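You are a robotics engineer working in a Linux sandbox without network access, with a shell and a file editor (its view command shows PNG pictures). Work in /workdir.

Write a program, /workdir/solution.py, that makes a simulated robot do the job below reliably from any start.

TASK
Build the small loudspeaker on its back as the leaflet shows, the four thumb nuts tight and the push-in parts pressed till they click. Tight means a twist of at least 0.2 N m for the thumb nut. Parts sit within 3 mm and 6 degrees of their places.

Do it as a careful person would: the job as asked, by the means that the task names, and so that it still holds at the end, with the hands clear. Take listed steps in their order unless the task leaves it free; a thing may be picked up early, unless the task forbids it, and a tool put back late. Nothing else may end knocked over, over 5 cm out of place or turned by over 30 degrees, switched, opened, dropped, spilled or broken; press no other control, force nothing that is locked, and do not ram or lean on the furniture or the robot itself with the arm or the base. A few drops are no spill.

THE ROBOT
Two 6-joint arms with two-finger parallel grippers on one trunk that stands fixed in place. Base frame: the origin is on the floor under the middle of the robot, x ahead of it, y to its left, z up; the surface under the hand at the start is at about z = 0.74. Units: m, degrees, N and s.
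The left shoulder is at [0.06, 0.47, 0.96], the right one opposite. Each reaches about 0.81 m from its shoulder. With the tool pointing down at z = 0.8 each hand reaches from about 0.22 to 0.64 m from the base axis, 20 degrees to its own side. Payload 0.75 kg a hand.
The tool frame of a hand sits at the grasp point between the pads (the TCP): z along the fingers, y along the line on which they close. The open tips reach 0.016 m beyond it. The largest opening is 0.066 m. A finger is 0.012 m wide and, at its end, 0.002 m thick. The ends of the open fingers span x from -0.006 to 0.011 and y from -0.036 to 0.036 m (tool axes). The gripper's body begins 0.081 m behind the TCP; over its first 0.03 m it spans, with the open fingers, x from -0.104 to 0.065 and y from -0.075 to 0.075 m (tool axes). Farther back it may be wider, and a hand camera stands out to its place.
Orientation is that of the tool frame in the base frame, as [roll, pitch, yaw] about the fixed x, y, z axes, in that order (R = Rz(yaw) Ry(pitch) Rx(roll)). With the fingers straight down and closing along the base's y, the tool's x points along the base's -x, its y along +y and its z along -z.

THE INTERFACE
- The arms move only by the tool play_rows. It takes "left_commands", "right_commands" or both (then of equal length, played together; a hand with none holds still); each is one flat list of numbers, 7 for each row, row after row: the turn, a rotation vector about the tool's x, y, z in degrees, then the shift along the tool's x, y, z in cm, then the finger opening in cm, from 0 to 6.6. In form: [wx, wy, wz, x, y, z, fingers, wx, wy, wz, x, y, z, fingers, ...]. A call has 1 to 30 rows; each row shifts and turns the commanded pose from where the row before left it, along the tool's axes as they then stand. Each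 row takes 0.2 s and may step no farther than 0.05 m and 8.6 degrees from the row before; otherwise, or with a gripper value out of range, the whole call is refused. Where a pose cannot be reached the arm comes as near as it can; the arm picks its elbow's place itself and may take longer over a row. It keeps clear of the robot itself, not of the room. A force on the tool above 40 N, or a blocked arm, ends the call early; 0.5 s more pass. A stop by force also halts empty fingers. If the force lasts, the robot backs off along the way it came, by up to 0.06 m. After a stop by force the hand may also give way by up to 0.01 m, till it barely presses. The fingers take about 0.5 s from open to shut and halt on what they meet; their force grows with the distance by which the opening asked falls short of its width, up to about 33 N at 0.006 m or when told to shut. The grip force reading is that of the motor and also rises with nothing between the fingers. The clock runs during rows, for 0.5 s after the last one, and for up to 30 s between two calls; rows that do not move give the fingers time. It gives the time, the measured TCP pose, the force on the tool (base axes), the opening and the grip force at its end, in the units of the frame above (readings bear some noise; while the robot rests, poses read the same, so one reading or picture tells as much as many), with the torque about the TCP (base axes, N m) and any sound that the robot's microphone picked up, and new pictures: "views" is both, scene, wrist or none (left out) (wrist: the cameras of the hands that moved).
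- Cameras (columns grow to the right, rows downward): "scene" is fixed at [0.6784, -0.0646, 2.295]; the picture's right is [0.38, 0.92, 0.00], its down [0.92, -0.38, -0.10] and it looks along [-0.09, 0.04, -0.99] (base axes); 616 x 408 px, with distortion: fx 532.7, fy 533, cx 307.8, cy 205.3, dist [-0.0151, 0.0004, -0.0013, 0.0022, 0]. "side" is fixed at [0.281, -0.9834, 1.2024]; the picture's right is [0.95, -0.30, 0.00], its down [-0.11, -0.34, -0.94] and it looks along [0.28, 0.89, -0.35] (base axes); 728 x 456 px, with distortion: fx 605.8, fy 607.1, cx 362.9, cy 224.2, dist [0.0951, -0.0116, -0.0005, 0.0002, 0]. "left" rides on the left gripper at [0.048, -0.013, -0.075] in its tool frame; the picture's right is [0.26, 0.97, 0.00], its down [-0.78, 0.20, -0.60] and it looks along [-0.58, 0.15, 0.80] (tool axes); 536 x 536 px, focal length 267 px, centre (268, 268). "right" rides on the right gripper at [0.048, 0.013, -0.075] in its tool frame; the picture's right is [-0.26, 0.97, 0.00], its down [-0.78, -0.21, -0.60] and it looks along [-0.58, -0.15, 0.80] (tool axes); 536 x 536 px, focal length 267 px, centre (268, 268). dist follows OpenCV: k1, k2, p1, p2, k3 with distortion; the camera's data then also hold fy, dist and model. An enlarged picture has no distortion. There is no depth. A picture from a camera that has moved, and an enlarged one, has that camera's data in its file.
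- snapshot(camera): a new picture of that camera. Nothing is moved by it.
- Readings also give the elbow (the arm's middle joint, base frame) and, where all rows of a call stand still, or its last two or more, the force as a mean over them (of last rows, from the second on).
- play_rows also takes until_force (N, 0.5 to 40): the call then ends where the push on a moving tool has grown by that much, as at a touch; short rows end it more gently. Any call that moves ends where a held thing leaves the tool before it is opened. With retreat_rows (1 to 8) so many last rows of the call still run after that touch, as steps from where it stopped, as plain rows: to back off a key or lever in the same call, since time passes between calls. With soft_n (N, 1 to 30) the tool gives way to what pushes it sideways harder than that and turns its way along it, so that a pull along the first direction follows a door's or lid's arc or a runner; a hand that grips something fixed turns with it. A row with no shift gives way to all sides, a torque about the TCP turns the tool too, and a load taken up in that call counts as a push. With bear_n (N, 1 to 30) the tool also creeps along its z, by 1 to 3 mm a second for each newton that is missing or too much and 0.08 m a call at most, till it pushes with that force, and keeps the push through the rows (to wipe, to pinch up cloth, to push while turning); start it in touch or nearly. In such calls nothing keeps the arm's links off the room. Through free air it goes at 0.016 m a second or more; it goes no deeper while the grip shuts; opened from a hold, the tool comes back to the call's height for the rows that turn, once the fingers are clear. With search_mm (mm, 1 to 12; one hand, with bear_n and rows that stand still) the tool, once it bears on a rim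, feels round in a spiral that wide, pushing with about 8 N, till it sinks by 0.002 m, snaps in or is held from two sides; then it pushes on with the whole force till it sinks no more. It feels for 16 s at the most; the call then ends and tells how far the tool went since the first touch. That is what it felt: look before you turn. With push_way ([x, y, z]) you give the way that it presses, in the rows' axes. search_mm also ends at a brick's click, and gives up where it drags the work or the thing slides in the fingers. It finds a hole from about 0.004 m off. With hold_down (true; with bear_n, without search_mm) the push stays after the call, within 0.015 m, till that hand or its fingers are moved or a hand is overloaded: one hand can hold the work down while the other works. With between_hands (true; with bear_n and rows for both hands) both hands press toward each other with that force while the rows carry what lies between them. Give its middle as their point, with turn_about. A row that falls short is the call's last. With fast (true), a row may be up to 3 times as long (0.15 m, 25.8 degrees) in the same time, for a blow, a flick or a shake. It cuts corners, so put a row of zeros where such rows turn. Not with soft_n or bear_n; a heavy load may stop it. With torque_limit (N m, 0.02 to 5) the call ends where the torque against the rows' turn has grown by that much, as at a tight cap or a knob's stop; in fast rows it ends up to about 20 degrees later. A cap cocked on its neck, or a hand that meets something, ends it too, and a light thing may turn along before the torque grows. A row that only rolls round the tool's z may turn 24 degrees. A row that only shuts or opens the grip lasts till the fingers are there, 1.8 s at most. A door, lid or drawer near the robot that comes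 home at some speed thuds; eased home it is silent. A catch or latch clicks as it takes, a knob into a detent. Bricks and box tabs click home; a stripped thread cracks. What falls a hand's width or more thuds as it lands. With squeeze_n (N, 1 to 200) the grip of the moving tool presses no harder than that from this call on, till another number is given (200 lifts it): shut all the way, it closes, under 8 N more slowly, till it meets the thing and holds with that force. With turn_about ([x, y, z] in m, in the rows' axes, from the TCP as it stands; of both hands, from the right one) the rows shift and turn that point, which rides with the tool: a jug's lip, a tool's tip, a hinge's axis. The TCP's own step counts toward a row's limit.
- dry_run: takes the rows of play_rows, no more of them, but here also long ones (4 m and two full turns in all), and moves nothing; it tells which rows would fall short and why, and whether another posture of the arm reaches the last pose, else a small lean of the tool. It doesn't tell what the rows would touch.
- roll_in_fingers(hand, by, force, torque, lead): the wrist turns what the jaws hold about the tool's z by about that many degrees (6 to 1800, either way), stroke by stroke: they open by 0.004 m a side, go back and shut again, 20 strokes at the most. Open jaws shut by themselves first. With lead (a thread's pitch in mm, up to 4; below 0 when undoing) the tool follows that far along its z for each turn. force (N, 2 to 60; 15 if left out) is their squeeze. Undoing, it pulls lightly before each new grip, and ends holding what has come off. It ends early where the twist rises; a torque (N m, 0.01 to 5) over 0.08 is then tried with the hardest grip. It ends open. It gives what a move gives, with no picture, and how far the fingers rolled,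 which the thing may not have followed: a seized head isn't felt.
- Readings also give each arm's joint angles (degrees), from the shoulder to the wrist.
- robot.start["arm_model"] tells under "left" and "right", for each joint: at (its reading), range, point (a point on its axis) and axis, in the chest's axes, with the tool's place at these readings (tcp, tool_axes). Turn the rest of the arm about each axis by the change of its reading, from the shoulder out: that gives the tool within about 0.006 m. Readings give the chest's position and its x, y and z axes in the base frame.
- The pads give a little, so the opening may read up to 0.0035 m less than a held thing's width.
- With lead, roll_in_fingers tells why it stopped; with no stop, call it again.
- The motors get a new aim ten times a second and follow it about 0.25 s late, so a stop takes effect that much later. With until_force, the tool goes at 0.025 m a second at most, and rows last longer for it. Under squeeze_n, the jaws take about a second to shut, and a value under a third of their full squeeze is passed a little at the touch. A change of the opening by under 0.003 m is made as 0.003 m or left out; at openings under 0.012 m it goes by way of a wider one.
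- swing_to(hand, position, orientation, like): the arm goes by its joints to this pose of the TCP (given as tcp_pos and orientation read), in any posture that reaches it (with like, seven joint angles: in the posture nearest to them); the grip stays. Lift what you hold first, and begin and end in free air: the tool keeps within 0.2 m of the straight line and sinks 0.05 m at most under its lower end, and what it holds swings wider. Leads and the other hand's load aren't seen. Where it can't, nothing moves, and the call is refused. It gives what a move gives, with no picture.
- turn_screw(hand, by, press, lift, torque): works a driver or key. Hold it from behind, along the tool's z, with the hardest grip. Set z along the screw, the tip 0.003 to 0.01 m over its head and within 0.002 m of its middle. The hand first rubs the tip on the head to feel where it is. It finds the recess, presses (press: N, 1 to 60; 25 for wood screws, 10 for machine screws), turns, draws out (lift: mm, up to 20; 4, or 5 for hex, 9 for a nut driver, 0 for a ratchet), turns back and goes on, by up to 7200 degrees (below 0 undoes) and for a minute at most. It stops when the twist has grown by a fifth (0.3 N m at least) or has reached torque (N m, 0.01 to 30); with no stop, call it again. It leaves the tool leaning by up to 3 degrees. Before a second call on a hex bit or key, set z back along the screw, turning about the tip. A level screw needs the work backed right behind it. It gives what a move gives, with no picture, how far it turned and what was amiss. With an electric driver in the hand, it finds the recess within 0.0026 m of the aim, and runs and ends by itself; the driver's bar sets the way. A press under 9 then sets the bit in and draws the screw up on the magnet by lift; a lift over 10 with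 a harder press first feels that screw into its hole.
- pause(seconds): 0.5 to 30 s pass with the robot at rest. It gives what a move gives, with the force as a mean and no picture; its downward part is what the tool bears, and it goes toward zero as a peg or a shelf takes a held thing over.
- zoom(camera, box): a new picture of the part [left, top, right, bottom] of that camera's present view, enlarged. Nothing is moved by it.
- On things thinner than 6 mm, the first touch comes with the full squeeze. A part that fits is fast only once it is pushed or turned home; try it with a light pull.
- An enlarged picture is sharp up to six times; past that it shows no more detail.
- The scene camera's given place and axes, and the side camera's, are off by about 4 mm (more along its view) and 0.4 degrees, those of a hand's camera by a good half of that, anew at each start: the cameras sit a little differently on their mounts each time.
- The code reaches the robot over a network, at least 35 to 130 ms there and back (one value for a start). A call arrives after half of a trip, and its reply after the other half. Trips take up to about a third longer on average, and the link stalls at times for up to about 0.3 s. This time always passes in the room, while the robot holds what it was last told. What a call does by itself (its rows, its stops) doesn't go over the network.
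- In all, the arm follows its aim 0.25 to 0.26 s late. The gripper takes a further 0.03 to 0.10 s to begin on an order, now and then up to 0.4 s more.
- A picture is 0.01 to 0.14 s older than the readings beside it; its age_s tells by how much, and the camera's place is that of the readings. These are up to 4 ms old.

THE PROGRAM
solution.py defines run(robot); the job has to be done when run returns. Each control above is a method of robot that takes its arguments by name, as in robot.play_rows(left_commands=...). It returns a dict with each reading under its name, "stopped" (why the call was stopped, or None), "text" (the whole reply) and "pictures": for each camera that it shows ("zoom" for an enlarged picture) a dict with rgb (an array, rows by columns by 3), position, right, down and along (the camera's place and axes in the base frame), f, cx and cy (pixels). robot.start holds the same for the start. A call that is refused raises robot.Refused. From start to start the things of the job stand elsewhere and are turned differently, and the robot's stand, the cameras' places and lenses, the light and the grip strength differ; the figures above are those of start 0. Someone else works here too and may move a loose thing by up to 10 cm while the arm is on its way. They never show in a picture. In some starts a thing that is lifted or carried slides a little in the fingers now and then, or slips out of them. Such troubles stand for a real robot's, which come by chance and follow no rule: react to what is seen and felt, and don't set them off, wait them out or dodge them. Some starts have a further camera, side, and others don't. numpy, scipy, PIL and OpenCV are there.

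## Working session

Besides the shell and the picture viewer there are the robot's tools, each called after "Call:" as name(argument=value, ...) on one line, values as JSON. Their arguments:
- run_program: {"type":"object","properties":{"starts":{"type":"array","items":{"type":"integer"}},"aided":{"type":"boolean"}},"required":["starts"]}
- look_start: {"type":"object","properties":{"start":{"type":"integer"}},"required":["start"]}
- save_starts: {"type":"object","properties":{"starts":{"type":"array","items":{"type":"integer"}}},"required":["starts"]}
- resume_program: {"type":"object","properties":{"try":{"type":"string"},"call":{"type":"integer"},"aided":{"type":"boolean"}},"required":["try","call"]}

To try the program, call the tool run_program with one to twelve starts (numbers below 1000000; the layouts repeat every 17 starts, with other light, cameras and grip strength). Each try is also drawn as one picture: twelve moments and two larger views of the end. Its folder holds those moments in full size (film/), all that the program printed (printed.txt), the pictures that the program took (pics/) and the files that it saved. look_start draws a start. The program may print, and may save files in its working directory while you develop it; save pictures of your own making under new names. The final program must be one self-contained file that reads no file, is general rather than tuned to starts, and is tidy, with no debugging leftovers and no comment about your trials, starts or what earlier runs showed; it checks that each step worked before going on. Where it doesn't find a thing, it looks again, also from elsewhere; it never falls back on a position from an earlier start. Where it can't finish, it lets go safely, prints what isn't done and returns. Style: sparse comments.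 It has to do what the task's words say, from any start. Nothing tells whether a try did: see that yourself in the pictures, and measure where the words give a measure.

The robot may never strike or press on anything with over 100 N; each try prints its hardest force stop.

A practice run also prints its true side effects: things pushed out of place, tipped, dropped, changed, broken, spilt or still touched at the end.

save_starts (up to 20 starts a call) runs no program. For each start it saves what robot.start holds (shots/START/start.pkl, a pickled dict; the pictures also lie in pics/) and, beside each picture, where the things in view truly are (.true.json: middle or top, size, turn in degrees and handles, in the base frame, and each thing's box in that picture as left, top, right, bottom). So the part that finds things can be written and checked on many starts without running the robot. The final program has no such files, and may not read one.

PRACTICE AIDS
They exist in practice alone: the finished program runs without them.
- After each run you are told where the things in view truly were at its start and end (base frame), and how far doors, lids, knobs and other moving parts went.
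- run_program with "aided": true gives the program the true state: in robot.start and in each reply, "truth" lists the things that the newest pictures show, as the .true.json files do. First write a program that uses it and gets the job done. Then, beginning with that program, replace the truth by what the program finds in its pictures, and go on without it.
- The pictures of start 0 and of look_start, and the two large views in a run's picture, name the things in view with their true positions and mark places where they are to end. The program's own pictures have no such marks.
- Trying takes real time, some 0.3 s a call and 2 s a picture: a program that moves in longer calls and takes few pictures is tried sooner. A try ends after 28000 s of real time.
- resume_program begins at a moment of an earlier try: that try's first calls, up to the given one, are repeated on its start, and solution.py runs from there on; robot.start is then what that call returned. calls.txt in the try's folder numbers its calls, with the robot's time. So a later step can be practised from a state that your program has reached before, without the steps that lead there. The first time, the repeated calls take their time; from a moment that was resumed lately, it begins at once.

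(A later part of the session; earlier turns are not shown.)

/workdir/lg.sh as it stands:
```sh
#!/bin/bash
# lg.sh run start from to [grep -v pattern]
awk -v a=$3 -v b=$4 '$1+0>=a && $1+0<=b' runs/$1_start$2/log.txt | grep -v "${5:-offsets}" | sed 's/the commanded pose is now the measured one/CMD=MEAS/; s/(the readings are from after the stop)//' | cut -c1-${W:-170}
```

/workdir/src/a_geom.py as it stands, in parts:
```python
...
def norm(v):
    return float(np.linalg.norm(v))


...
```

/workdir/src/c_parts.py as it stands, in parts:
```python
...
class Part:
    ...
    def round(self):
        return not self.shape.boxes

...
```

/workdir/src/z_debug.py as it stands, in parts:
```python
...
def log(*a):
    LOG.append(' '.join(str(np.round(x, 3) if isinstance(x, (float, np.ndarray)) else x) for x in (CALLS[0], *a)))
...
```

```bash
cd /workdir && cat > t31.py <<'EOF'
import glob,re,numpy as np,collections,sys
S=collections.defaultdict(list)
for d in sorted(glob.glob('runs/%s*'%sys.argv[1])):
    k=0;j=0;hi=[];last=None;out=[]
    for l in open(d+'/log.txt'):
        w=l.split()
        if len(w)<2: continue
        if w[1]=='CHECKPOINT': k=0;hi=[]
        if w[1]=='err':
            v=[float(x) for x in re.findall(r'-?\d+\.\d*',l)]
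            S[(k,j>0)].append(v); j+=1; hi.append(v[2])
        if w[1]=='STROKE': k+=1;j=0
        if w[1]=='TRUTH' and w[2]=='cabinet':
            v=np.array([float(x) for x in re.findall(r'-?\d+\.\d*',l)][:2])*1000
            if hi and last is not None: out.append('%.1f>%d'%(max(hi),np.linalg.norm(v-last)))
            last=v
    print(d,out)
np.set_printoptions(precision=1,suppress=True)
for k in sorted(S):
    A=np.array(S[k]); print(k,len(A),'err z',A[:,2].mean().round(1),A[:,2].std().round(1),A[:,2].min(),A[:,2].max(),'bias z',A[:,5].mean().round(1),'xy',np.hypot(A[:,0],A[:,1]).mean().round(1),np.hypot(A[:,0],A[:,1]).max().round(1))
EOF
python3 t31.py 030
```

```text
runs/030_start68 ['3.8>1', '4.4>1', '3.6>1', '3.4>1']
runs/030_start69 ['3.3>1', '3.4>2', '4.2>1', '3.1>3']
runs/030_start70 ['2.6>2', '4.1>8', '3.6>1', '3.1>2']
runs/030_start71 ['2.2>2', '3.8>40', '3.9>1', '2.2>2']
runs/030_start72 ['3.7>1', '3.3>2', '3.8>13', '2.6>3']
runs/030_start73 []
runs/030_start74 ['4.1>2', '3.3>3', '3.8>1', '2.8>1']
runs/030_start75 ['3.1>1', '3.7>4', '3.6>1', '3.5>1']
runs/030_start76 ['3.5>15', '3.4>1', '3.6>2', '2.7>1']
runs/030_start78 ['2.1>3', '3.5>1', '2.8>3', '4.0>1']
runs/030_start80 ['4.1>1', '4.0>0', '2.4>3', '2.0>3']
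runs/030_start82 ['2.1>1', '3.6>2', '3.4>0', '3.4>42']
(0, False) 44 err z 2.3 1.5 -1.814 4.431 bias z 0.0 xy 2.1 7.0
(0, True) 8 err z 2.0 0.8 0.883 3.39 bias z 1.6 xy 2.3 4.7
(1, False) 44 err z 2.7 1.1 -1.054 4.359 bias z 1.2 xy 1.0 2.3
(2, False) 44 err z 2.0 0.8 -0.176 3.806 bias z 2.6 xy 0.8 1.8
(3, False) 44 err z 1.2 0.8 -0.374 2.65 bias z 3.6 xy 0.7 2.1
(4, False) 44 err z 0.7 1.0 -1.564 2.471 bias z 4.2 xy 0.8 2.3
(5, False) 44 err z -3.3 1.7 -7.071 2.444 bias z 4.6 xy 1.8 2.7
(5, True) 26 err z -4.2 1.4 -6.672 -0.604 bias z 2.4 xy 1.6 2.8
(6, False) 44 err z -2.8 1.2 -7.243 0.319 bias z 2.8 xy 1.0 2.5
(6, True) 4 err z -4.0 1.2 -5.906 -3.066 bias z 1.3 xy 1.7 2.0
(7, False) 44 err z -2.2 1.0 -3.828 0.751 bias z 1.9 xy 1.0 1.9
(8, False) 44 err z -1.5 1.2 -3.363 1.663 bias z 1.3 xy 0.8 2.0
(9, False) 5 err z -0.5 0.7 -1.796 0.323 bias z 0.6 xy 1.0 1.4
(10, False) 2 err z 0.2 1.0 -0.863 1.174 bias z -0.3 xy 0.4 0.8
```

```bash
cd /workdir && for f in $(grep -l "held thing left\|slipped out" runs/*/log.txt); do echo "== $f"; awk '/ call /{split($0,w," "); t=w[4]} /GRIP/{g=t; k=$3; n=$1} /held thing left|slipped out/{ if ($2=="call") print "   ", k, "gripped at call", n, "t+", t-g, substr($0,1,70); else print "      ", substr($0,1,60)}' $f; done; grep -c "SLID" runs/030*/log.txt | tr '\n' ' '
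```

```text
== runs/021_start36/log.txt
    nut gripped at call 331 t+ 21 349 call l 487.8 [237.3 163.2 849.8] 0.0 [-0.9, -1.0, -0.8] -0.02 111.
       349 TROUBLE the nut slipped out of the fingers ['  File "sol
== runs/021_start37/log.txt
    nut gripped at call 281 t+ 17 296 call l 412.6 [233.2 169.3 849.6] 0.0 [-0.2, 0.0, 1.9] -0.04 123.3 
       296 TROUBLE the nut slipped out of the fingers ['  File "sol
== runs/021_start38/log.txt
    baffle gripped at call 220 t+ 2 221 call r 282.1 [ 587.  -563.3  786.8] 0.0 [-9.3, 1.3, -0.4] 0.0 -64.
       221 TROUBLE the baffle slipped out of the fingers ['  File "
    nut gripped at call 356 t+ 86.2 388 call l 565.1 [239.9 164.7 846.1] 0.0 [-0.5, 2.1, 0.7] 0.01 34.9 st
== runs/021_start39/log.txt
    nut gripped at call 399 t+ 17.1 414 call l 531.4 [228.2 161.6 847.2] 0.0 [0.9, -3.2, 0.5] -0.01 147.6 
       414 TROUBLE the nut slipped out of the fingers ['  File "sol
== runs/021_start40/log.txt
    nut gripped at call 364 t+ 11.5 374 call l 511.9 [241.9 161.5 849.3] 0.7 [1.0, -1.4, -0.2] -0.01 101.0
       374 TROUBLE the nut slipped out of the fingers ['  File "sol
== runs/021_start41/log.txt
    nut gripped at call 344 t+ 10.9 354 call l 450.8 [290.9 171.  849. ] 0.0 [1.7, -2.9, 1.0] 0.02 86.1 st
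       354 TROUBLE the nut slipped out of the fingers ['  File "sol
== runs/021_start43/log.txt
    baffle gripped at call 181 t+ 4.8 185 call r 239.2 [ 694.3 -437.7  847.9] 0.0 [-2.9, -0.8, 0.1] 0.08 36.
       185 TROUBLE the baffle slipped out of the fingers ['  File "
== runs/021_start44/log.txt
    nut gripped at call 250 t+ 22.8 269 call r 346.9 [348.1 -88.6 846.2] 0.0 [-2.4, -2.6, -0.5] 0.01 -156.
       269 TROUBLE the nut slipped out of the fingers ['  File "sol
== runs/024_start56/log.txt
    nut gripped at call 61 t+ 2.9 64 call l 81.8 [307.  203.5 807. ] 0.7 [-6.5, 8.0, 2.1] 0.04 -115.7 st
       64 TROUBLE the nut slipped out of the fingers ['  File "solu
== runs/024_start61/log.txt
    tweeter gripped at call 215 t+ 6 221 call l 298.8 [409.4 118.7 903.2] 0.0 [6.7, -7.4, 1.8] 0.06 47.5 st
       221 TROUBLE the tweeter slipped out of the fingers ['  File 
== runs/024_start66/log.txt
    baffle gripped at call 104 t+ 1.9 105 call r 148.8 [ 695.5 -368.2  823.7] 0.0 [-4.6, -1.6, 0.0] -0.02 -2
       105 TROUBLE the baffle slipped out of the fingers ['  File "
== runs/030_start70/log.txt
    tweeter gripped at call 567 t+ 5.2 571 call l 1044.2 [317.7  11.4 898.6] 0.0 [6.6, -10.7, 2.1] 0.04 115.2
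       571 TROUBLE the tweeter slipped out of the fingers ['  File 
== runs/030_start80/log.txt
    vent gripped at call 661 t+ 3.7 665 call l 1123.9 [348.8   9.7 903.7] 0.0 [-2.5, 3.4, -0.3] -0.03 -39.
       665 TROUBLE the vent slipped out of the fingers ['  File "so
runs/030_start68/log.txt:0 runs/030_start69/log.txt:3 runs/030_start70/log.txt:3 runs/030_start71/log.txt:1 runs/030_start72/log.txt:1 runs/030_start73/log.txt:19 runs/030_start74/log.txt:0 runs/030_start75/log.txt:5 runs/030_start76/log.txt:1 runs/030_start78/log.txt:3 runs/030_start80/log.txt:5 runs/030_start82/log.txt:7 
```

```bash
cd /workdir && W=150 ./lg.sh 030 70 560 573 "offsets\|rise \[\|cand \|found " | cut -c1-150; for s in 68 69 70 71 72 74 75 76 78 80 82; do echo "$s: $(grep -h 'SLID\| hold ' runs/030_start$s/log.txt | grep -A1 SLID | grep -v '^--' | awk '/SLID/{s=$3" "$4" "$5" "$6" "$7" "$8} /hold/{printf "%s %s; ", $3, s}')"; done | cut -c1-400
```

```text
560 fit 243 baffle q 0.9 n 384 [-0.2 -0.4 0.8] [-0.0 0.1 -0.8]
560 fit 244 nut q 0.84 n 67 [0.4 0.9 -0.5] [-0.6 0.1 -0.0]
560 SEATED nut 0.836 [0.4 1.0 -0.5] [-0.6 0.1 -0.0]
560 TRUTH nut [0.226, -0.062, 0.831] 88.0 0 [0.824, 0.838]
560 TRUTH cabinet [0.294, 0.05, 0.785] -92.0 0 [0.74, 0.831]
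560 CHECKPOINT tweeter
560 INSTALL tweeter left [0.521 0.34  0.74 ]
561 call l 1029.5 [ 55.3 178.9 986.9] 65.7 [-1.1, -1.0, 1.9] -0.03 0.0 stops so far: 1, the hardest at 40 N
562 call r 1030.9 [  60.  -178.8  981.8] 40.0 [1.0, 11.3, 0.6] 0.03 4.1 stops so far: 1, the hardest at 40 N
563 call l 1033.2 [518.4 338.3 838.9] 65.7 [-12.8, 3.5, 1.0] -0.01 15.3 stops so far: 1, the hardest at 40 N
564 call l 1035.3 [523.8 340.2 818.9] 65.7 [0.1, 0.0, 3.5] -0.06 15.1 stops so far: 1, the hardest at 40 N
564 descend miss [-1.5 2.2 -1.0] [0.1 0.3 0.0] lead [-0.1 -0.2 -0.2 -0.2 -0.1 -0. ]
565 fit 245 tweeter q 0.86 n 132 [-0.9 -0.8 1.4] [-0.0 -0.1 0.0]
566 call l 1037.5 [524.5 336.4 781.5] 65.7 [3.5, -0.3, 4.0] -0.08 15.6 stops so far: 1, the hardest at 40 N
566 descend miss [0.0 -1.1 0.2] [-0.3 -0.1 0.2] lead [-0.1 -0.1 -0.3  0.   0.1 -0. ]
567 call l 1039.0 [524.4 336.6 781.1] 48.3 [-1.5, 1.1, 5.7] -0.03 15.6 stops so far: 1, the hardest at 40 N
567 GRIP tweeter gap 48.3 width 50.0
568 call l 1040.2 [524.  336.4 815.3] 48.3 [-0.8, 0.6, -8.4] -0.02 15.7 stops so far: 1, the hardest at 40 N
569 fit 246 tweeter q 0.78 n 178 [-0.2 0.1 -0.2] [0.1 -0.3 0.0]
569 hold tweeter [ 3.3  0.2 38.6] [ 0.003 -0.005 -1.   ]
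570 call l 1041.9 [523.7 336.1 851.8] 48.3 [-0.9, 0.7, -8.3] 0.01 15.9 stops so far: 1, the hardest at 40 N
571 call l 1044.2 [317.7  11.4 898.6] 0.0 [6.6, -10.7, 2.1] 0.04 115.2 stops so far: 1, the hardest at 40 N stopped (left hand): the held thing left t
571 TROUBLE the tweeter slipped out of the fingers ['  File "solution.py", line 1327, in travel', '    arm.swing(end)', '    ~~~~~~~~~^^^^^', '  File 
572 call l 1045.2 [318.   11.9 897.3] 12.0 [7.1, -11.9, 2.2] 0.01 115.1 stops so far: 1, the hardest at 40 N
573 call l 1046.4 [319.6   9.7 946.6] 12.0 [-1.0, 1.5, -7.0] 0.02 115.1 stops so far: 1, the hardest at 40 N
68: 
69: block [-1.3 -0.1 -0.2] [0.5 2.0 -0.3]; block [1.7 1.8 1.2] [-1.1 1.0 -0.7]; baffle [-1.6 -1.2 -2.6] [-1.0 -3.0 0.7]; 
70: block [2.6 0.1 -1.5] [0.8 -2.8 0.6]; block [0.6 0.1 -3.2] [0.5 -14.3 -0.3]; baffle [0.8 -0.3 -6.8] [-0.9 -0.8 -0.2]; 
71: vent [0.9 -1.3 5.1] [1.6 4.9 1.1]; 
72: nut [2.6 -1.5 4.9] [-0.6 -1.0 -0.2]; 
74: 
75: block [1.7 0.3 -1.6] [0.8 -2.6 1.0]; block [-1.6 -0.8 -0.6] [-1.5 2.6 0.5]; tweeter [1.5 3.4 -0.2] [5.7 -3.0 -0.2]; vent [-2.9 1.6 0.2] [0.8 -0.3 -0.3]; vent [-3.4 -0.4 1.6] [-0.2 3.1 0.1]; 
76: tweeter [-0.5 -1.2 2.5] [-0.2 -0.4 0.0]; 
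78: nut [2.1 1.1 2.1] [1.7 -3.5 0.1]; nut [-0.3 -1.4 4.3] [4.3 -4.9 -0.4]; nut [1.1 1.3 2.1] [-2.4 3.8 0.1]; 
80: nut [2.2 -1.9 2.0] [-0.8 -3.6 0.1]; tweeter [1.9 3.4 0.3] [4.6 -3.7 -0.7]; vent [-0.4 -0.9 -1.5] [6.5 2.0 -1.8]; vent [0.4 -0.7 1.3] [0.8 -2.8 0.6]; vent [1.6 0.9 -5.9] [1.7 -4.2 -0.6]; 
82: nut [2.5 1.5 2.6] [0.5 -2.9 0.1]; vent [1.0 -6.3 -3.1] [-0.2 -0.0 -0.3]; vent [-0.4 -3.0 -3.4] [-0.7 -0.1 0.0]; vent [-0.5 -2.6 -4.2] [-0.3 0.0 -0.0]; vent [-0.3 -2.9 -3.7] [-0.5 -0.2 0.0]; vent [-0.4 -2.6 -4.0] [-0.4 0.0 0.0]; vent [-0.8 -3.4 -3.8] [-0.5 0.4 -0.0]; 
```

```bash
cd /workdir; ls; cp -r src src_old4; wc -l src/*; cat src/j_job.py
```

```text
build.py
crop.py
dev.py
dev_models.py
lg.sh
lib0.py
mont.py
pics
runs
shots
showfits.py
sim_plan.py
smoke.py
solution.py
src
src_old1
src_old2
src_old3
start0
t1.py
t10.py
t11.py
t12.py
t13.py
t2.py
t20.py
t21.py
t22.py
t23.py
t24.py
t25.py
t26.py
t27.py
t28.py
t3.py
t30.py
t31.py
t4.py
t5.py
t6.py
t7.py
t8.py
t9.py
t_survey.py
tr.sh
x0.py
x1.py
x2.py
x3.py
x4.py
x5.py
x6.py
x7.py
  110 src/a_geom.py
  106 src/b_shape.py
  161 src/c_parts.py
  161 src/d_view.py
   33 src/e_kin.py
  268 src/f_arm.py
  278 src/g_plan.py
  165 src/h_survey.py
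  561 src/j_job.py
   74 src/z_debug.py
 1917 total


# ---------------------------------------------------------------- the job

class Job:
    def __init__(self, robot):
        self.robot = robot
        self.arms = [Arm(robot, side) for side in HANDS]
        self.bench, self.calibration = Bench(self.arms), Calibration(self.arms)
        self.cabinet = self.anchor = None
        self.surveyed, self.done, self.turned = False, 0, 0
        self.upset = set()  # kinds of part that may have fallen over

    @property
    def clicked(self):
        return any(arm.clicked for arm in self.arms)

    # ------------------------------------------------------------ moving about

    def park(self, arm):
        if not arm.parked:
            inward = -np.sign(arm.shoulder[1])
            T = pose(arm.shoulder + (0, 0.29 * inward, 0.03), turn(EZ * inward * 90 * DEG) @ DOWN)
            self.travel(arm, T, 0)
            arm.parked = True

    def travel(self, arm, T, above=0.06):
        """Takes the tool over everything in between to a place above T."""
        if T[0, 3] > STAND[0]:
            self.park(self.arms[arm is self.arms[0]])
        cloud = hand_cloud(arm.gap if arm.load else arm.opening)
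        if arm.load:
            cloud = np.vstack([cloud, apply(arm.hold, arm.load.cloud)])
        here = arm.pose
        for height in np.arange(0.76, 1.06, 0.012):
            start = arm.drawn_in(shifted(here, EZ * max(0, height - here[2, 3])))
            end = arm.drawn_in(shifted(T, EZ * max(above, height - T[2, 3])))
            qa, qb = inverse(arm.side, start), inverse(arm.side, end)
            steps = int(np.abs((qb - qa) * (1, 1, 1, 0.5, 0.5, 0.5)).max() / (3 * DEG)) + 2
            way = (apply(forward(arm.side, q)[0], cloud) for q in np.linspace(qa, qb, steps))
            if all(X[:, 2].min() > TABLE + 0.03 and self.bench.clearance(np.vstack([X, X - 0.016 * EZ]), [arm.load]) > 0.012
                   for X in way):
                break
        arm.rise(start[2, 3] - here[2, 3] - 0.008)
        arm.swing(end)
        self.surveyed = False

    # ------------------------------------------------------------ looking

    def survey(self, kinds=STOCK):
        """Finds the cabinet and the loose parts from overhead."""
        for arm in self.arms:
            self.park(arm)
        view, bench = overhead_view(self.robot, self.calibration.scene), self.bench
        cv2.imwrite(f"survey_{CALLS[0]}.png", np.uint8(view.rgb[:, :, ::-1]))  #D
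        survey = Survey(view)
        bench.parts = [part for part in bench.parts if part.fitted or part is self.cabinet]
        if self.cabinet is None or not self.see_work(view):
            self.find_work(survey)
        survey.explain(self.cabinet)
        for kind in kinds:
            if bench.missing(kind):
                bench.parts += survey.find(kind, bench.missing(kind), STOCK[kind][1], 0.005 * (kind == "baffle"))
        for kind in self.upset & set(TIPPED):
            if bench.missing(kind):
                bench.parts += survey.find(kind, 1, TIPPED[kind])
        bench.clutter = survey.clutter()
        bench.unseen = next((outline_of(apply(p.pose, p.cloud)) for p in bench.loose("baffle")), None)
        self.surveyed = True

    def find_work(self, survey):
        """Searches the whole overhead view for the cabinet; where something covers it, it is left where it was."""
        height = RIM * MM * (self.anchor is not self.cabinet)
        kind = self.anchor.kind if self.anchor else "cabinet"
        worth, T = max(survey.candidates(kind, resting(kind, 0, height), 1), key=lambda f: f[0], default=(0, None))
        if self.cabinet is None:
            if worth < 1:
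                raise Trouble("the cabinet is not to be seen")
            self.cabinet = self.anchor = Part(kind, T)
            self.bench.parts = [self.cabinet]
        if worth > 0.6:
            before = self.calibration.work
            self.calibration.work = flat_pose(*T[:2, 3], TABLE + height, bearing(T[:3, 0]))
            self.set_work(self.calibration.work)
            if not self.see_work(survey.view, ((10, 3),)) and worth < 1:
                self.calibration.work = before
                self.set_work(before)

    def search(self, kind):
        """Looks over the table for a missing part with the hands' cameras."""
        for arm, angle, reach in itertools.product(self.arms, (60, 25, -10), (0.3, 0.48)):
            toward = -np.sign(arm.shoulder[1]) * angle * DEG
            p = arm.shoulder + level(toward) * reach
            self.travel(arm, pose((p[0], p[1], TABLE + 0.25), turn(EZ * toward) @ turn(EY * 10 * DEG) @ DOWN), 0)
            view = arm.look()
            eye = view.camera[:3, 3]
            survey = Survey(flattened([view], eye, eye[:2] + [[-0.22], [0.22]]))
            for part in self.bench.parts:
                survey.explain(part)
            self.bench.parts += survey.find(kind, 1, STOCK[kind][1])
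            if self.bench.loose(kind):
                return
        raise Trouble(f"no loose {kind} is to be seen")

    def search_seat(self, kind, seat):
        """Looks whether a part that is missing from the table has stayed in or on its seat."""
        part = Part(kind, self.cabinet.pose @ pose(seat))
        view = self.view_from(min(self.arms, key=lambda arm: arm.radius(part.place)), part.place, 0.17)
        self.see_work(view, ((0, 0), (6, 2)))
        T, others = self.cabinet.pose @ pose(seat), self.bench.others(view, part)
        fit = max((view.find(part.shape, shifted(T, EZ * height), spread(4, 4, 3, 5, 5, 5), others)
                   for height in np.arange(0.001, FIRST_TOUCH[kind] * MM - seat[2] + 0.002, 0.006)), key=lambda f: f.quality)
        log("AT SEAT", kind, fit.quality, *mmdeg(offset(fit.pose, T)))  #D
        if fit.quality > 0.62:
            part.pose, part.seat = fit.pose, inv(self.cabinet.pose) @ fit.pose
            self.bench.parts.append(part)

    def see_work(self, view, doubts=((0, 0), (6, 2), (25, 12))):
        """Finds the cabinet, or the baffle once that covers it, ever farther (mm, degrees) from where it was."""
        others, cov = self.bench.others(view, self.anchor), self.calibration.cov.copy()
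        for shift, twist in doubts:
            self.calibration.loosen(shift, twist)
            T = self.calibration.see_work(view, self.anchor.shape, others)
            if T is not None:
                self.set_work(T)
                return True
        self.calibration.cov = cov
        return False

    def set_work(self, T):
        self.cabinet.pose = T if self.anchor is self.cabinet else T @ inv(self.anchor.seat)
        for part in self.bench.parts:
            if part.seat is not None:
                part.pose = self.cabinet.pose @ part.seat

    def see_part(self, view, part):
        flat = part.kind != "baffle" and part.seat is None
        loose = spread(6, 6, 1.2, 0.6, 0.6, 5) if flat else spread(6, 6, 6, 5, 5, 5)
        fit = view.find(part.shape, part.pose, loose + self.calibration.doubt(view, part.place), self.bench.others(view, part))
        if fit.quality > 0.5:
            part.pose = fit.pose
        return fit.quality > 0.5

    def see_load(self, view):
        """Finds where the held part sits in the fingers; it may have slid or swivelled since it was taken."""
        arm, part = view.arm, view.arm.load
        part.pose = expected = arm.pose @ arm.taken
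        pads, axes = apply(arm.pose, PAD), arm.pose[:3, :3]
        A, others = carry(part.place - pads) @ both(axes), self.bench.others(view, part)
        fit = view.find(part.shape, expected, A @ spread(1.2, 0.5, 1, 1, 1.5, 1) @ A.T, others, 0.5)
        for swivel in (0, 10, -10, 22, -22):
            if fit.quality < (0.5 if swivel else 0.75):
                guess = pose(pads, turn(axes[:, 1] * swivel * DEG)) @ shifted(expected, -pads)
                slid = view.find(part.shape, guess, A @ spread(4, 0.8, 4, 3, 8, 3) @ A.T, others)
                if slid.quality > max(fit.quality + 0.12, 0.55):
                    fit, arm.taken = slid, inv(arm.pose) @ slid.pose
                    log("SLID", *mmdeg(offset(fit.pose, expected)))  #D
        if fit.quality > 0.45:
            arm.hold = inv(arm.pose) @ fit.pose
            log("hold", part.kind, (arm.hold[:3, 3] * 1000).round(1), arm.hold[:3, 2])  #D
        if fit.quality <= 0.45: log("LOAD NOT SEEN")  #D
        part.pose = arm.pose @ arm.hold

    def calibrate(self, arm):
        """Looks at the cabinet from a few sides, which tells the errors of the arm's joints."""
        toward = bearing(self.cabinet.place - arm.shoulder)
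        reach = min(0.5, arm.radius(self.cabinet.place) - 0.06)
        seen = 0
        for back, aside, spin, tilt in ((0.04, 0, 0, 0), (0, 0.13, -60, 12), (0, -0.13, 60, 12), (0.1, 0, 20, -12)):
            p = arm.shoulder + level(toward) * (reach - back) + level(toward + 90 * DEG) * aside
            R = turn(EZ * (toward + spin * DEG)) @ turn(EY * tilt * DEG) @ DOWN
            self.travel(arm, pose((p[0], p[1], TABLE + 0.21), R), 0)
            seen += self.see_work(arm.look(), ((0, 0), (6, 2)))
            if seen == 1:
                self.calibration.see_fingers(arm)
        if seen < 2:
            raise Trouble(f"the {arm.side} hand's camera does not find the cabinet")

    def view_from(self, arm, point, height):
        toward = bearing(point - arm.shoulder)
        p = point - level(toward) * (height - 0.15)
        self.travel(arm, pose((p[0], p[1], TABLE + height), turn(EZ * toward) @ DOWN), 0)
        return arm.look()

    # ------------------------------------------------------------ handling

    def take(self, part, grasp):
        arm, grip = grasp.arm, grasp.grip
        arm.set_fingers(grip.opening)
        aimed = part.pose @ grasp.taking
        height = max(0.04, apply(part.pose, part.cloud)[:, 2].max() - aimed[2, 3] + 0.035)
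        self.travel(arm, aimed, height + 0.025)
        arm.descend(arm.drawn_in(shifted(aimed, EZ * height)), 0.005)
        view = arm.look()
        if not (self.see_work(view) if part is self.cabinet else self.see_part(view, part)):
            raise Trouble(f"the {part.kind} is not where it was")
        T = part.pose @ grasp.taking
        for _ in range(3):
            miss = arm.descend(T)
            if norm(miss[:2]) < (0.0015 if part.kind == "nut" else 0.002) and abs(miss[2]) < 0.002:
                break
        arm.set_fingers(0, grip.squeeze)
        log("GRIP", part.kind, "gap", arm.gap * 1000, "width", grip.width * 1000)  #D
        if not -0.008 < arm.gap - grip.width < 0.004:
            raise Trouble(f"the fingers did not close on the {part.kind}")
        slip = inv(T) @ arm.pose
        arm.hold = arm.taken = inv(grasp.tool @ pose(slip[:3, 3] * (1, 0, 1), slip[:3, :3]))
        arm.load, arm.grasp, arm.origin, arm.snags, part.seat = part, grasp, part.pose, 0, None

    def lift(self, arm):
        arm.unstretch()
        arm.rise(0.03)
        self.see_load(arm.look())

    def let_go(self, arm):
        part, arm.load = arm.load, None
        part.pose = arm.pose @ arm.hold
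        arm.set_fingers(arm.grasp.grip.opening)
        arm.rise(max(0.02, apply(part.pose, part.cloud)[:, 2].max() - arm.pose[2, 3] + 0.025))

    def put_down(self, arm, rest):
        part = arm.load
        self.travel(arm, rest @ inv(arm.hold))
        self.see_load(arm.look())
        T = rest @ inv(arm.hold)
        if arm.strain(T) == np.inf:
            T = arm.drawn_in(rest @ arm.grasp.tool)
        arm.descend(shifted(T, EZ * 0.012), 0.008)
        for _ in range(2):
            if arm.pose[2, 3] - T[2, 3] > 0.002:
                arm.lower(arm.pose[2, 3] - T[2, 3], 0.004)
        self.let_go(arm)
        part.pose = pose((*part.place[:2], rest[2, 3]), rest[:3, :3])

    def relay(self, part, fitters):
        plan = self.bench.relay(part, fitters)
        if plan is None:
            raise Trouble(f"no hand can get at the {part.kind}")
        grasp, rest = plan
        log("RELAY", part.kind, grasp.arm.side, "tilt", grasp.tilt / DEG, "pen", grasp.grip.penalty, part.place, rest[:3, 3], rest[:3, 2])  #D
        self.take(part, grasp)
        self.lift(grasp.arm)
        self.put_down(grasp.arm, rest)
        part.visited.append(part.place)

    def clear_hands(self):
        """Sets back whatever a hand still holds, and lifts the hands."""
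        for arm in self.arms:
            if arm.load and (arm.load is self.cabinet or arm.load.seat is not None or arm.snags > 1):
                self.let_go(arm)
            elif arm.load:
                arm.snags += 1
                arm.rise(0.03)
                self.put_down(arm, arm.origin)
            elif not arm.parked:
                arm.set_fingers(max(arm.opening, arm.gap + 0.012))
                arm.rise(0.03)

    def haul(self, grasp, way):
        """Draws the cabinet along. Its wall lags askew in the fingers, by an angle that their opening tells."""
        arm, cabinet = grasp.arm, self.cabinet
        self.take(cabinet, grasp)
        first, shut = arm.command @ inv(arm.aim(way[0] @ grasp.tool)), arm.gap
        arm.play(*((first @ arm.aim(T @ grasp.tool), 0.012) for T in way[1:]))
        for k in range(4):
            pads, lag = apply(arm.pose, PAD), -np.sign(arm.twist) * np.arctan((arm.gap - shut) / 0.016)
            arm.hold = inv(arm.pose) @ flat_pose(*pads, lag) @ shifted(arm.pose @ arm.taken, -pads)
            T = way[-1] @ inv(arm.hold)
            miss = offset(T, arm.pose) * (1, 1, 0, 0, 0, 1)
            log("LAG", lag / DEG, *mmdeg(miss))  #D
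            if k == 3 or norm(miss[:2]) + 0.1 * abs(miss[5]) < 0.005 or abs(lag) > 30 * DEG or arm.strain(T) == np.inf:
                break
            arm.play((nudged(arm.command, miss), 0.008))
        self.let_go(arm)
        cabinet.pose = self.calibration.work = flat_pose(*cabinet.place[:2], TABLE, bearing(cabinet.pose[:3, 0]))
        self.calibration.loosen(12, 6)
        if not self.see_work(self.view_from(arm, cabinet.place, 0.21)):
            raise Trouble("the cabinet is not where it was")

    def move_cabinet(self):
        """Draws the cabinet over the table to where both hands reach it."""
        cabinet, bench = self.cabinet, self.bench
        for hauls in range(6):
            site = bench.site(cabinet, 0.3 + 0.5 * hauls)
            miss = offset(site, cabinet.pose)
            log("CABINET miss", miss[:3] * 1000, miss[5] / DEG)  #D
            if norm(miss[:2]) < 0.006 and abs(miss[5]) < 3 * DEG:
                return
            bench.reserved = bench.swept(cabinet, site)
            for part in bench.in_the_way(bench.reserved):
                seats = [np.array(seat) * MM for kind, seat in SEATS if kind == part.kind]
                self.relay(part, {arm for seat in seats for arm in bench.fitters(part.kind, site, seat)})
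            bench.reserved = None
            plan = bench.haul(cabinet, shifted(site, EX * 0.008 * (abs(miss[5]) > 20 * DEG)))
            if plan is None:
                break
            log("HAUL", plan[0].arm.side, plan[0].grip.point, plan[0].tilt / DEG, len(plan[1]))  #D
            self.haul(*plan)
            truth_of(self, "cabinet")  #D
        raise Trouble("the cabinet could not be drawn within reach")

    def fetch(self, kind, seat):
        """Takes up a part so that it can be seated; gives the arm and the part's pose in the cabinet."""
        bench = self.bench
        fitters = bench.fitters(kind, self.cabinet.pose, seat)
        for _ in range(8):
            part = min(bench.loose(kind), key=lambda p: (p.seat is None, bench.work_left(p.place, p.pose[:3, 2], fitters)))
            grasp = bench.direct(part, self.cabinet.pose, seat)
            if grasp is not None:
                log("INSTALL", kind, grasp.arm.side, part.place)  #D
                self.take(part, grasp)
                self.lift(grasp.arm)
                return grasp.arm, bench.seat_for(part, grasp, self.cabinet.pose, seat)[1]
            self.relay(part, fitters)
        raise Trouble(f"the {kind} could not be brought within reach")

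    # ------------------------------------------------------------ fitting

    def see_miss(self, arm, S):
        """Looks how far the load is off a pose in the cabinet's frame."""
        view, hides = arm.look(), arm.load.kind == "baffle"
        self.see_load(view)
        if not (self.see_work(view, ((0, 0), (3, 1))) or hides or self.see_work(view)):
            raise Trouble("the cabinet is not where it was")
        miss = offset(arm.pose @ arm.hold, self.cabinet.pose @ S)
        log("MISS", arm.load.kind, *mmdeg(miss))  #D
        truth_of(self, arm.load.kind, arm.load.place)  #D
        return miss

    def align(self, arm, S):
        """Holds the load just above its seat, lined up by the hand's camera."""
        gap = 0.008 if arm.weight else 0.005
        hover = shifted(S, EZ * (FIRST_TOUCH[arm.load.kind] * MM + gap - S[2, 3]))
        self.travel(arm, self.cabinet.pose @ hover @ inv(arm.hold), 0.04)
        for k in range(7):
            miss = self.see_miss(arm, hover)
            if k == 6 or k and norm(miss[:2]) < 0.0006 + 0.00015 * k and 0.001 - gap < miss[2] < 0.008:
                return
            arm.descend(self.cabinet.pose @ hover @ inv(arm.hold), learning=1 / (1 + 0.5 * k))

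    def height_of_load(self, arm, S):
        return (inv(self.cabinet.pose @ S) @ arm.pose @ arm.hold)[2, 3]

    def feed(self, arm, S, height, limit):
        """Lowers the load to a height over its seat, wiggling it if it stays above the limit."""
        kind = arm.load.kind
        arm.lower(self.height_of_load(arm, S) - height, 0.004)
        log("FED", kind, self.height_of_load(arm, S) * 1000, "limit", limit * 1000)  #D
        for size in (0.003, 0.0055):
            if self.height_of_load(arm, S) > limit:
                arm.lower(0, 0.002)
                arm.wiggle(size, TWIST.get(kind, 0) * DEG)
                log("WIGGLED", kind, self.height_of_load(arm, S) * 1000)  #D
        if self.height_of_load(arm, S) > limit:
            arm.bear(20 if kind in PUSH_IN else 8, 2, search_mm=3)
            log("SEARCHED", kind, self.height_of_load(arm, S) * 1000)  #D
        return self.height_of_load(arm, S) < limit

    def enter(self, arm, S):
        """Brings the load past the rim of its seat."""
        rim = FIRST_TOUCH[arm.load.kind] * MM - S[2, 3]
        self.align(arm, S)
        if self.feed(arm, S, rim - 0.002, max(rim - 0.0035, 0.0015)):
            arm.load.seat = S
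        return arm.load.seat is not None

    def withdraw(self, arm):
        log("AGAIN")  #D
        arm.load.seat = None
        arm.rise(0.025)

    def lay_in(self, arm, S):
        part = arm.load
        for _ in range(4):
            if self.enter(arm, S) and self.feed(arm, S, 0, 0.002):
                miss = self.see_miss(arm, S)
                if miss[2] < 0.003 and norm(miss[3:5]) < 3 * DEG:
                    return self.let_go(arm)
            self.withdraw(arm)
        raise Trouble(f"the {part.kind} does not go down into its place")

    def push_in(self, arm, S):
        if not any(self.enter(arm, S) or self.withdraw(arm) for _ in range(3)):
            raise Trouble(f"the {arm.load.kind} does not go into its place")
        arm.lower(self.height_of_load(arm, S) - 0.004, 0.004)
        log("SUNK", self.height_of_load(arm, S) * 1000)  #D
        for force in (14, 28):
            if not self.clicked:
                arm.bear(force, 12)
                log("PRESSED", force, self.height_of_load(arm, S) * 1000)  #D
        self.let_go(arm)

    def hover_over(self, arm, T, height):
        """Brings the empty hand above a tool pose in the cabinet's frame and looks where the cabinet is."""
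        self.travel(arm, self.cabinet.pose @ T, height + 0.02)
        arm.descend(shifted(self.cabinet.pose @ T, EZ * height), 0.005)
        if not self.see_work(arm.look()):
            raise Trouble("the cabinet is not where it was")
        arm.descend(self.cabinet.pose @ T)

    def press_on_top(self, arm, part, angle):
        """Presses a part home with the fingertips."""
        top, opening = np.array(PRESS[part.kind]) * MM
        arm.set_fingers(opening)
        T = arm.upright_at(apply(part.pose, EZ * top) + EZ * (TIP[2] + 0.006), angle)
        self.hover_over(arm, inv(self.cabinet.pose) @ T, 0.02)
        arm.bear(30, 16)
        log("TOP PRESSED", (arm.pose[2, 3] - T[2, 3] + 0.006) * 1000)  #D
        arm.rise(0.03)

    def start_nut(self, arm, S):
        """Sets a nut on its stud and starts it with one stroke of the wrist."""
        for _ in range(4):
            self.align(arm, S)
            arm.lower(self.height_of_load(arm, S) - 0.006, 0.002)
            log("FED nut", self.height_of_load(arm, S) * 1000)  #D
            arm.load.seat = S
            arm.roll(STROKE, 22.5, about=np.clip(arm.hold[0, 3], -0.007, 0.007), squeeze_n=20)
            if norm(self.see_miss(arm, S)[:2]) < 0.0022:
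                arm.load, self.turned = None, 2 * STROKE
                return
            self.withdraw(arm)
        raise Trouble("the nut does not go onto its stud")

    def regrip(self, arm, point, angle, bias):
        """Rolls the open hand back round a nut and centres it there; gives the correction that this took."""
        arm.opening = 0.04
        for swing in (0, 60, 0, 60, 0):
            start = shifted(arm.aim(arm.upright_at(point, arm.wrist_angle), arm.ROLLING), bias)
            arm.roll(angle + swing, 22.5, start)
            error = point - apply(arm.pose, EX * PAD[0])
            log("err", error * 1000, "bias", bias * 1000)  #D
            bias = np.clip(bias + error * (0.5, 0.5, 0.5 if error[2] > 0 else 0.3), -0.012, 0.012)
            if not swing and norm(error[:2]) < 0.003 and error[2] > -0.0045:
                break
        arm.opening = 0
        return bias

    def tighten(self, arm, seat):
        """Runs a nut down stroke by stroke, the last ones slowly, till it has resisted twice."""
        point, bias, resisted = apply(self.cabinet.pose, seat + EZ * 0.0195), np.zeros(3), False
        for _ in range(18):
            slow = resisted or self.turned > FREE_RUN
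            span, step, squeeze, limit = (70, 5, 200, 0.25) if slow else (STROKE, 22.5, 15, 0.2)
            bias = self.regrip(arm, point, -span, bias)
            stopped = arm.roll(span, step, squeeze_n=squeeze, torque_limit=limit)
            went = arm.wrist_angle + span
            log("STROKE", self.turned, went, stopped, arm.twist, arm.gap * 1000)  #D
            if arm.gap < 0.02:
                raise Trouble("the fingers lost the nut")
            self.turned += went
            if stopped:
                arm.set_fingers(0.04)
                if resisted and went < 45:
                    return arm.rise(0.035)
                arm.swing(shifted(arm.upright_at(point, arm.wrist_angle), bias), arm.ROLLING)
            resisted = stopped
        raise Trouble("the nut does not come tight")

    def check_seated(self, arm, part, S, sure):
        """Looks whether a part sits in its place; a click or a tight thread allows for more error of sight."""
        view, T = arm.look(), self.cabinet.pose @ S
        part.pose, part.seat = T, S
        if part.kind == "baffle":
            self.anchor, self.calibration.work, part.fitted = part, self.calibration.work @ S, True
            self.calibration.loosen(1, 0.4)
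        self.see_work(view)
        T, others = self.cabinet.pose @ S, self.bench.others(view, part)
        fit = view.find(part.shape, T, spread(1, 1, 2, 2, 2, 2), others)
        if fit.quality < 0.6:
            fit = max(fit, view.find(part.shape, T, spread(4, 4, 5, 6, 6, 6), others), key=lambda f: f.quality)
        miss, leeway = part.miss(fit.pose, T), 2 if sure else 1
        log("SEATED", part.kind, fit.quality, *mmdeg(miss))  #D
        truth_of(self, part.kind, part.place); truth_of(self, "cabinet")  #D
        if (fit.quality < 0.5 / leeway or norm(miss[:2]) > 0.004 or miss[2] > 0.0018 * leeway
                or norm(miss[3:5]) > (9 if part.round else 2.8) * DEG):
            raise Trouble(f"the {part.kind} does not sit in its place")
        part.fitted = True

    def install(self, kind, seat):
        bench = self.bench
        if self.anchor.kind == kind:
            return
        if bench.missing(kind) and not self.surveyed:
            self.survey()
        if bench.missing(kind):
            self.search_seat(kind, seat)
        if not bench.loose(kind) and kind in set(TIPPED) - self.upset:
            self.upset.add(kind)
            self.survey()
        if not bench.loose(kind):
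            self.search(kind)
        part = next((p for p in bench.loose(kind) if p.begun(seat)), None)
        if part is not None:
            arm, S = min(self.arms, key=lambda arm: arm.radius(part.place)), pose(seat)
            if kind == "nut":
                arm.set_fingers(0.04)
                self.hover_over(arm, inv(self.cabinet.pose) @ arm.upright_at(part.place + EZ * 0.022, 0), 0.03)
        else:
            arm, S = self.fetch(kind, seat)
            part = arm.load
            (self.start_nut if kind == "nut" else self.push_in if kind in PUSH_IN else self.lay_in)(arm, S)
        if kind == "nut":
            self.tighten(arm, seat)
        for angle in (0, 60, -60):
            if kind in PUSH_IN and not self.clicked:
                self.press_on_top(arm, part, angle)
                log("TOP CLICK" if self.clicked else "NO CLICK")  #D
        self.check_seated(arm, part, S, self.clicked or kind == "nut")

    # ------------------------------------------------------------ the whole

    def persist(self, step, *args, tries=6):
        """Does a step; after a mishap it frees the hands, looks afresh and does it again."""
        for attempt in range(tries):
            try:
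                if attempt:
                    self.clear_hands()
                    self.survey()
                return step(*args)
            except (Trouble, self.robot.Refused) as trouble:
                log("TROUBLE", trouble, traceback.format_exc().splitlines()[-9:-2])  #D
                self.bench.reserved, reason = None, trouble
                self.upset |= {arm.lost for arm in self.arms}
        raise Trouble(reason)

    def prepare(self):
        self.persist(self.survey, ())
        for arm in self.arms:
            self.persist(self.calibrate, arm)
        self.persist(self.survey)
        checkpoint(self, "surveyed")  #D
        self.persist(self.move_cabinet)

    def assemble(self):
        for kind, seat in SEATS[self.done:]:
            checkpoint(self, kind)  #D
            for arm in self.arms:
                arm.clicked = False
            self.persist(self.install, kind, np.array(seat) * MM)
            self.done += 1

    def leave(self):
        for _ in range(3):
            try:
                self.clear_hands()
                for arm in self.arms:
                    self.park(arm)
                return
            except (Trouble, self.robot.Refused) as trouble:
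                print(f"Trouble in clearing the hands: {trouble}")


def run(robot):
    job = Job(robot)
    try:
        job.prepare()
        job.assemble()
    except Trouble as trouble:
        print(f"Not done ({trouble}): " + ", ".join(kind for kind, _ in SEATS[job.done:]))
    job.leave()
```

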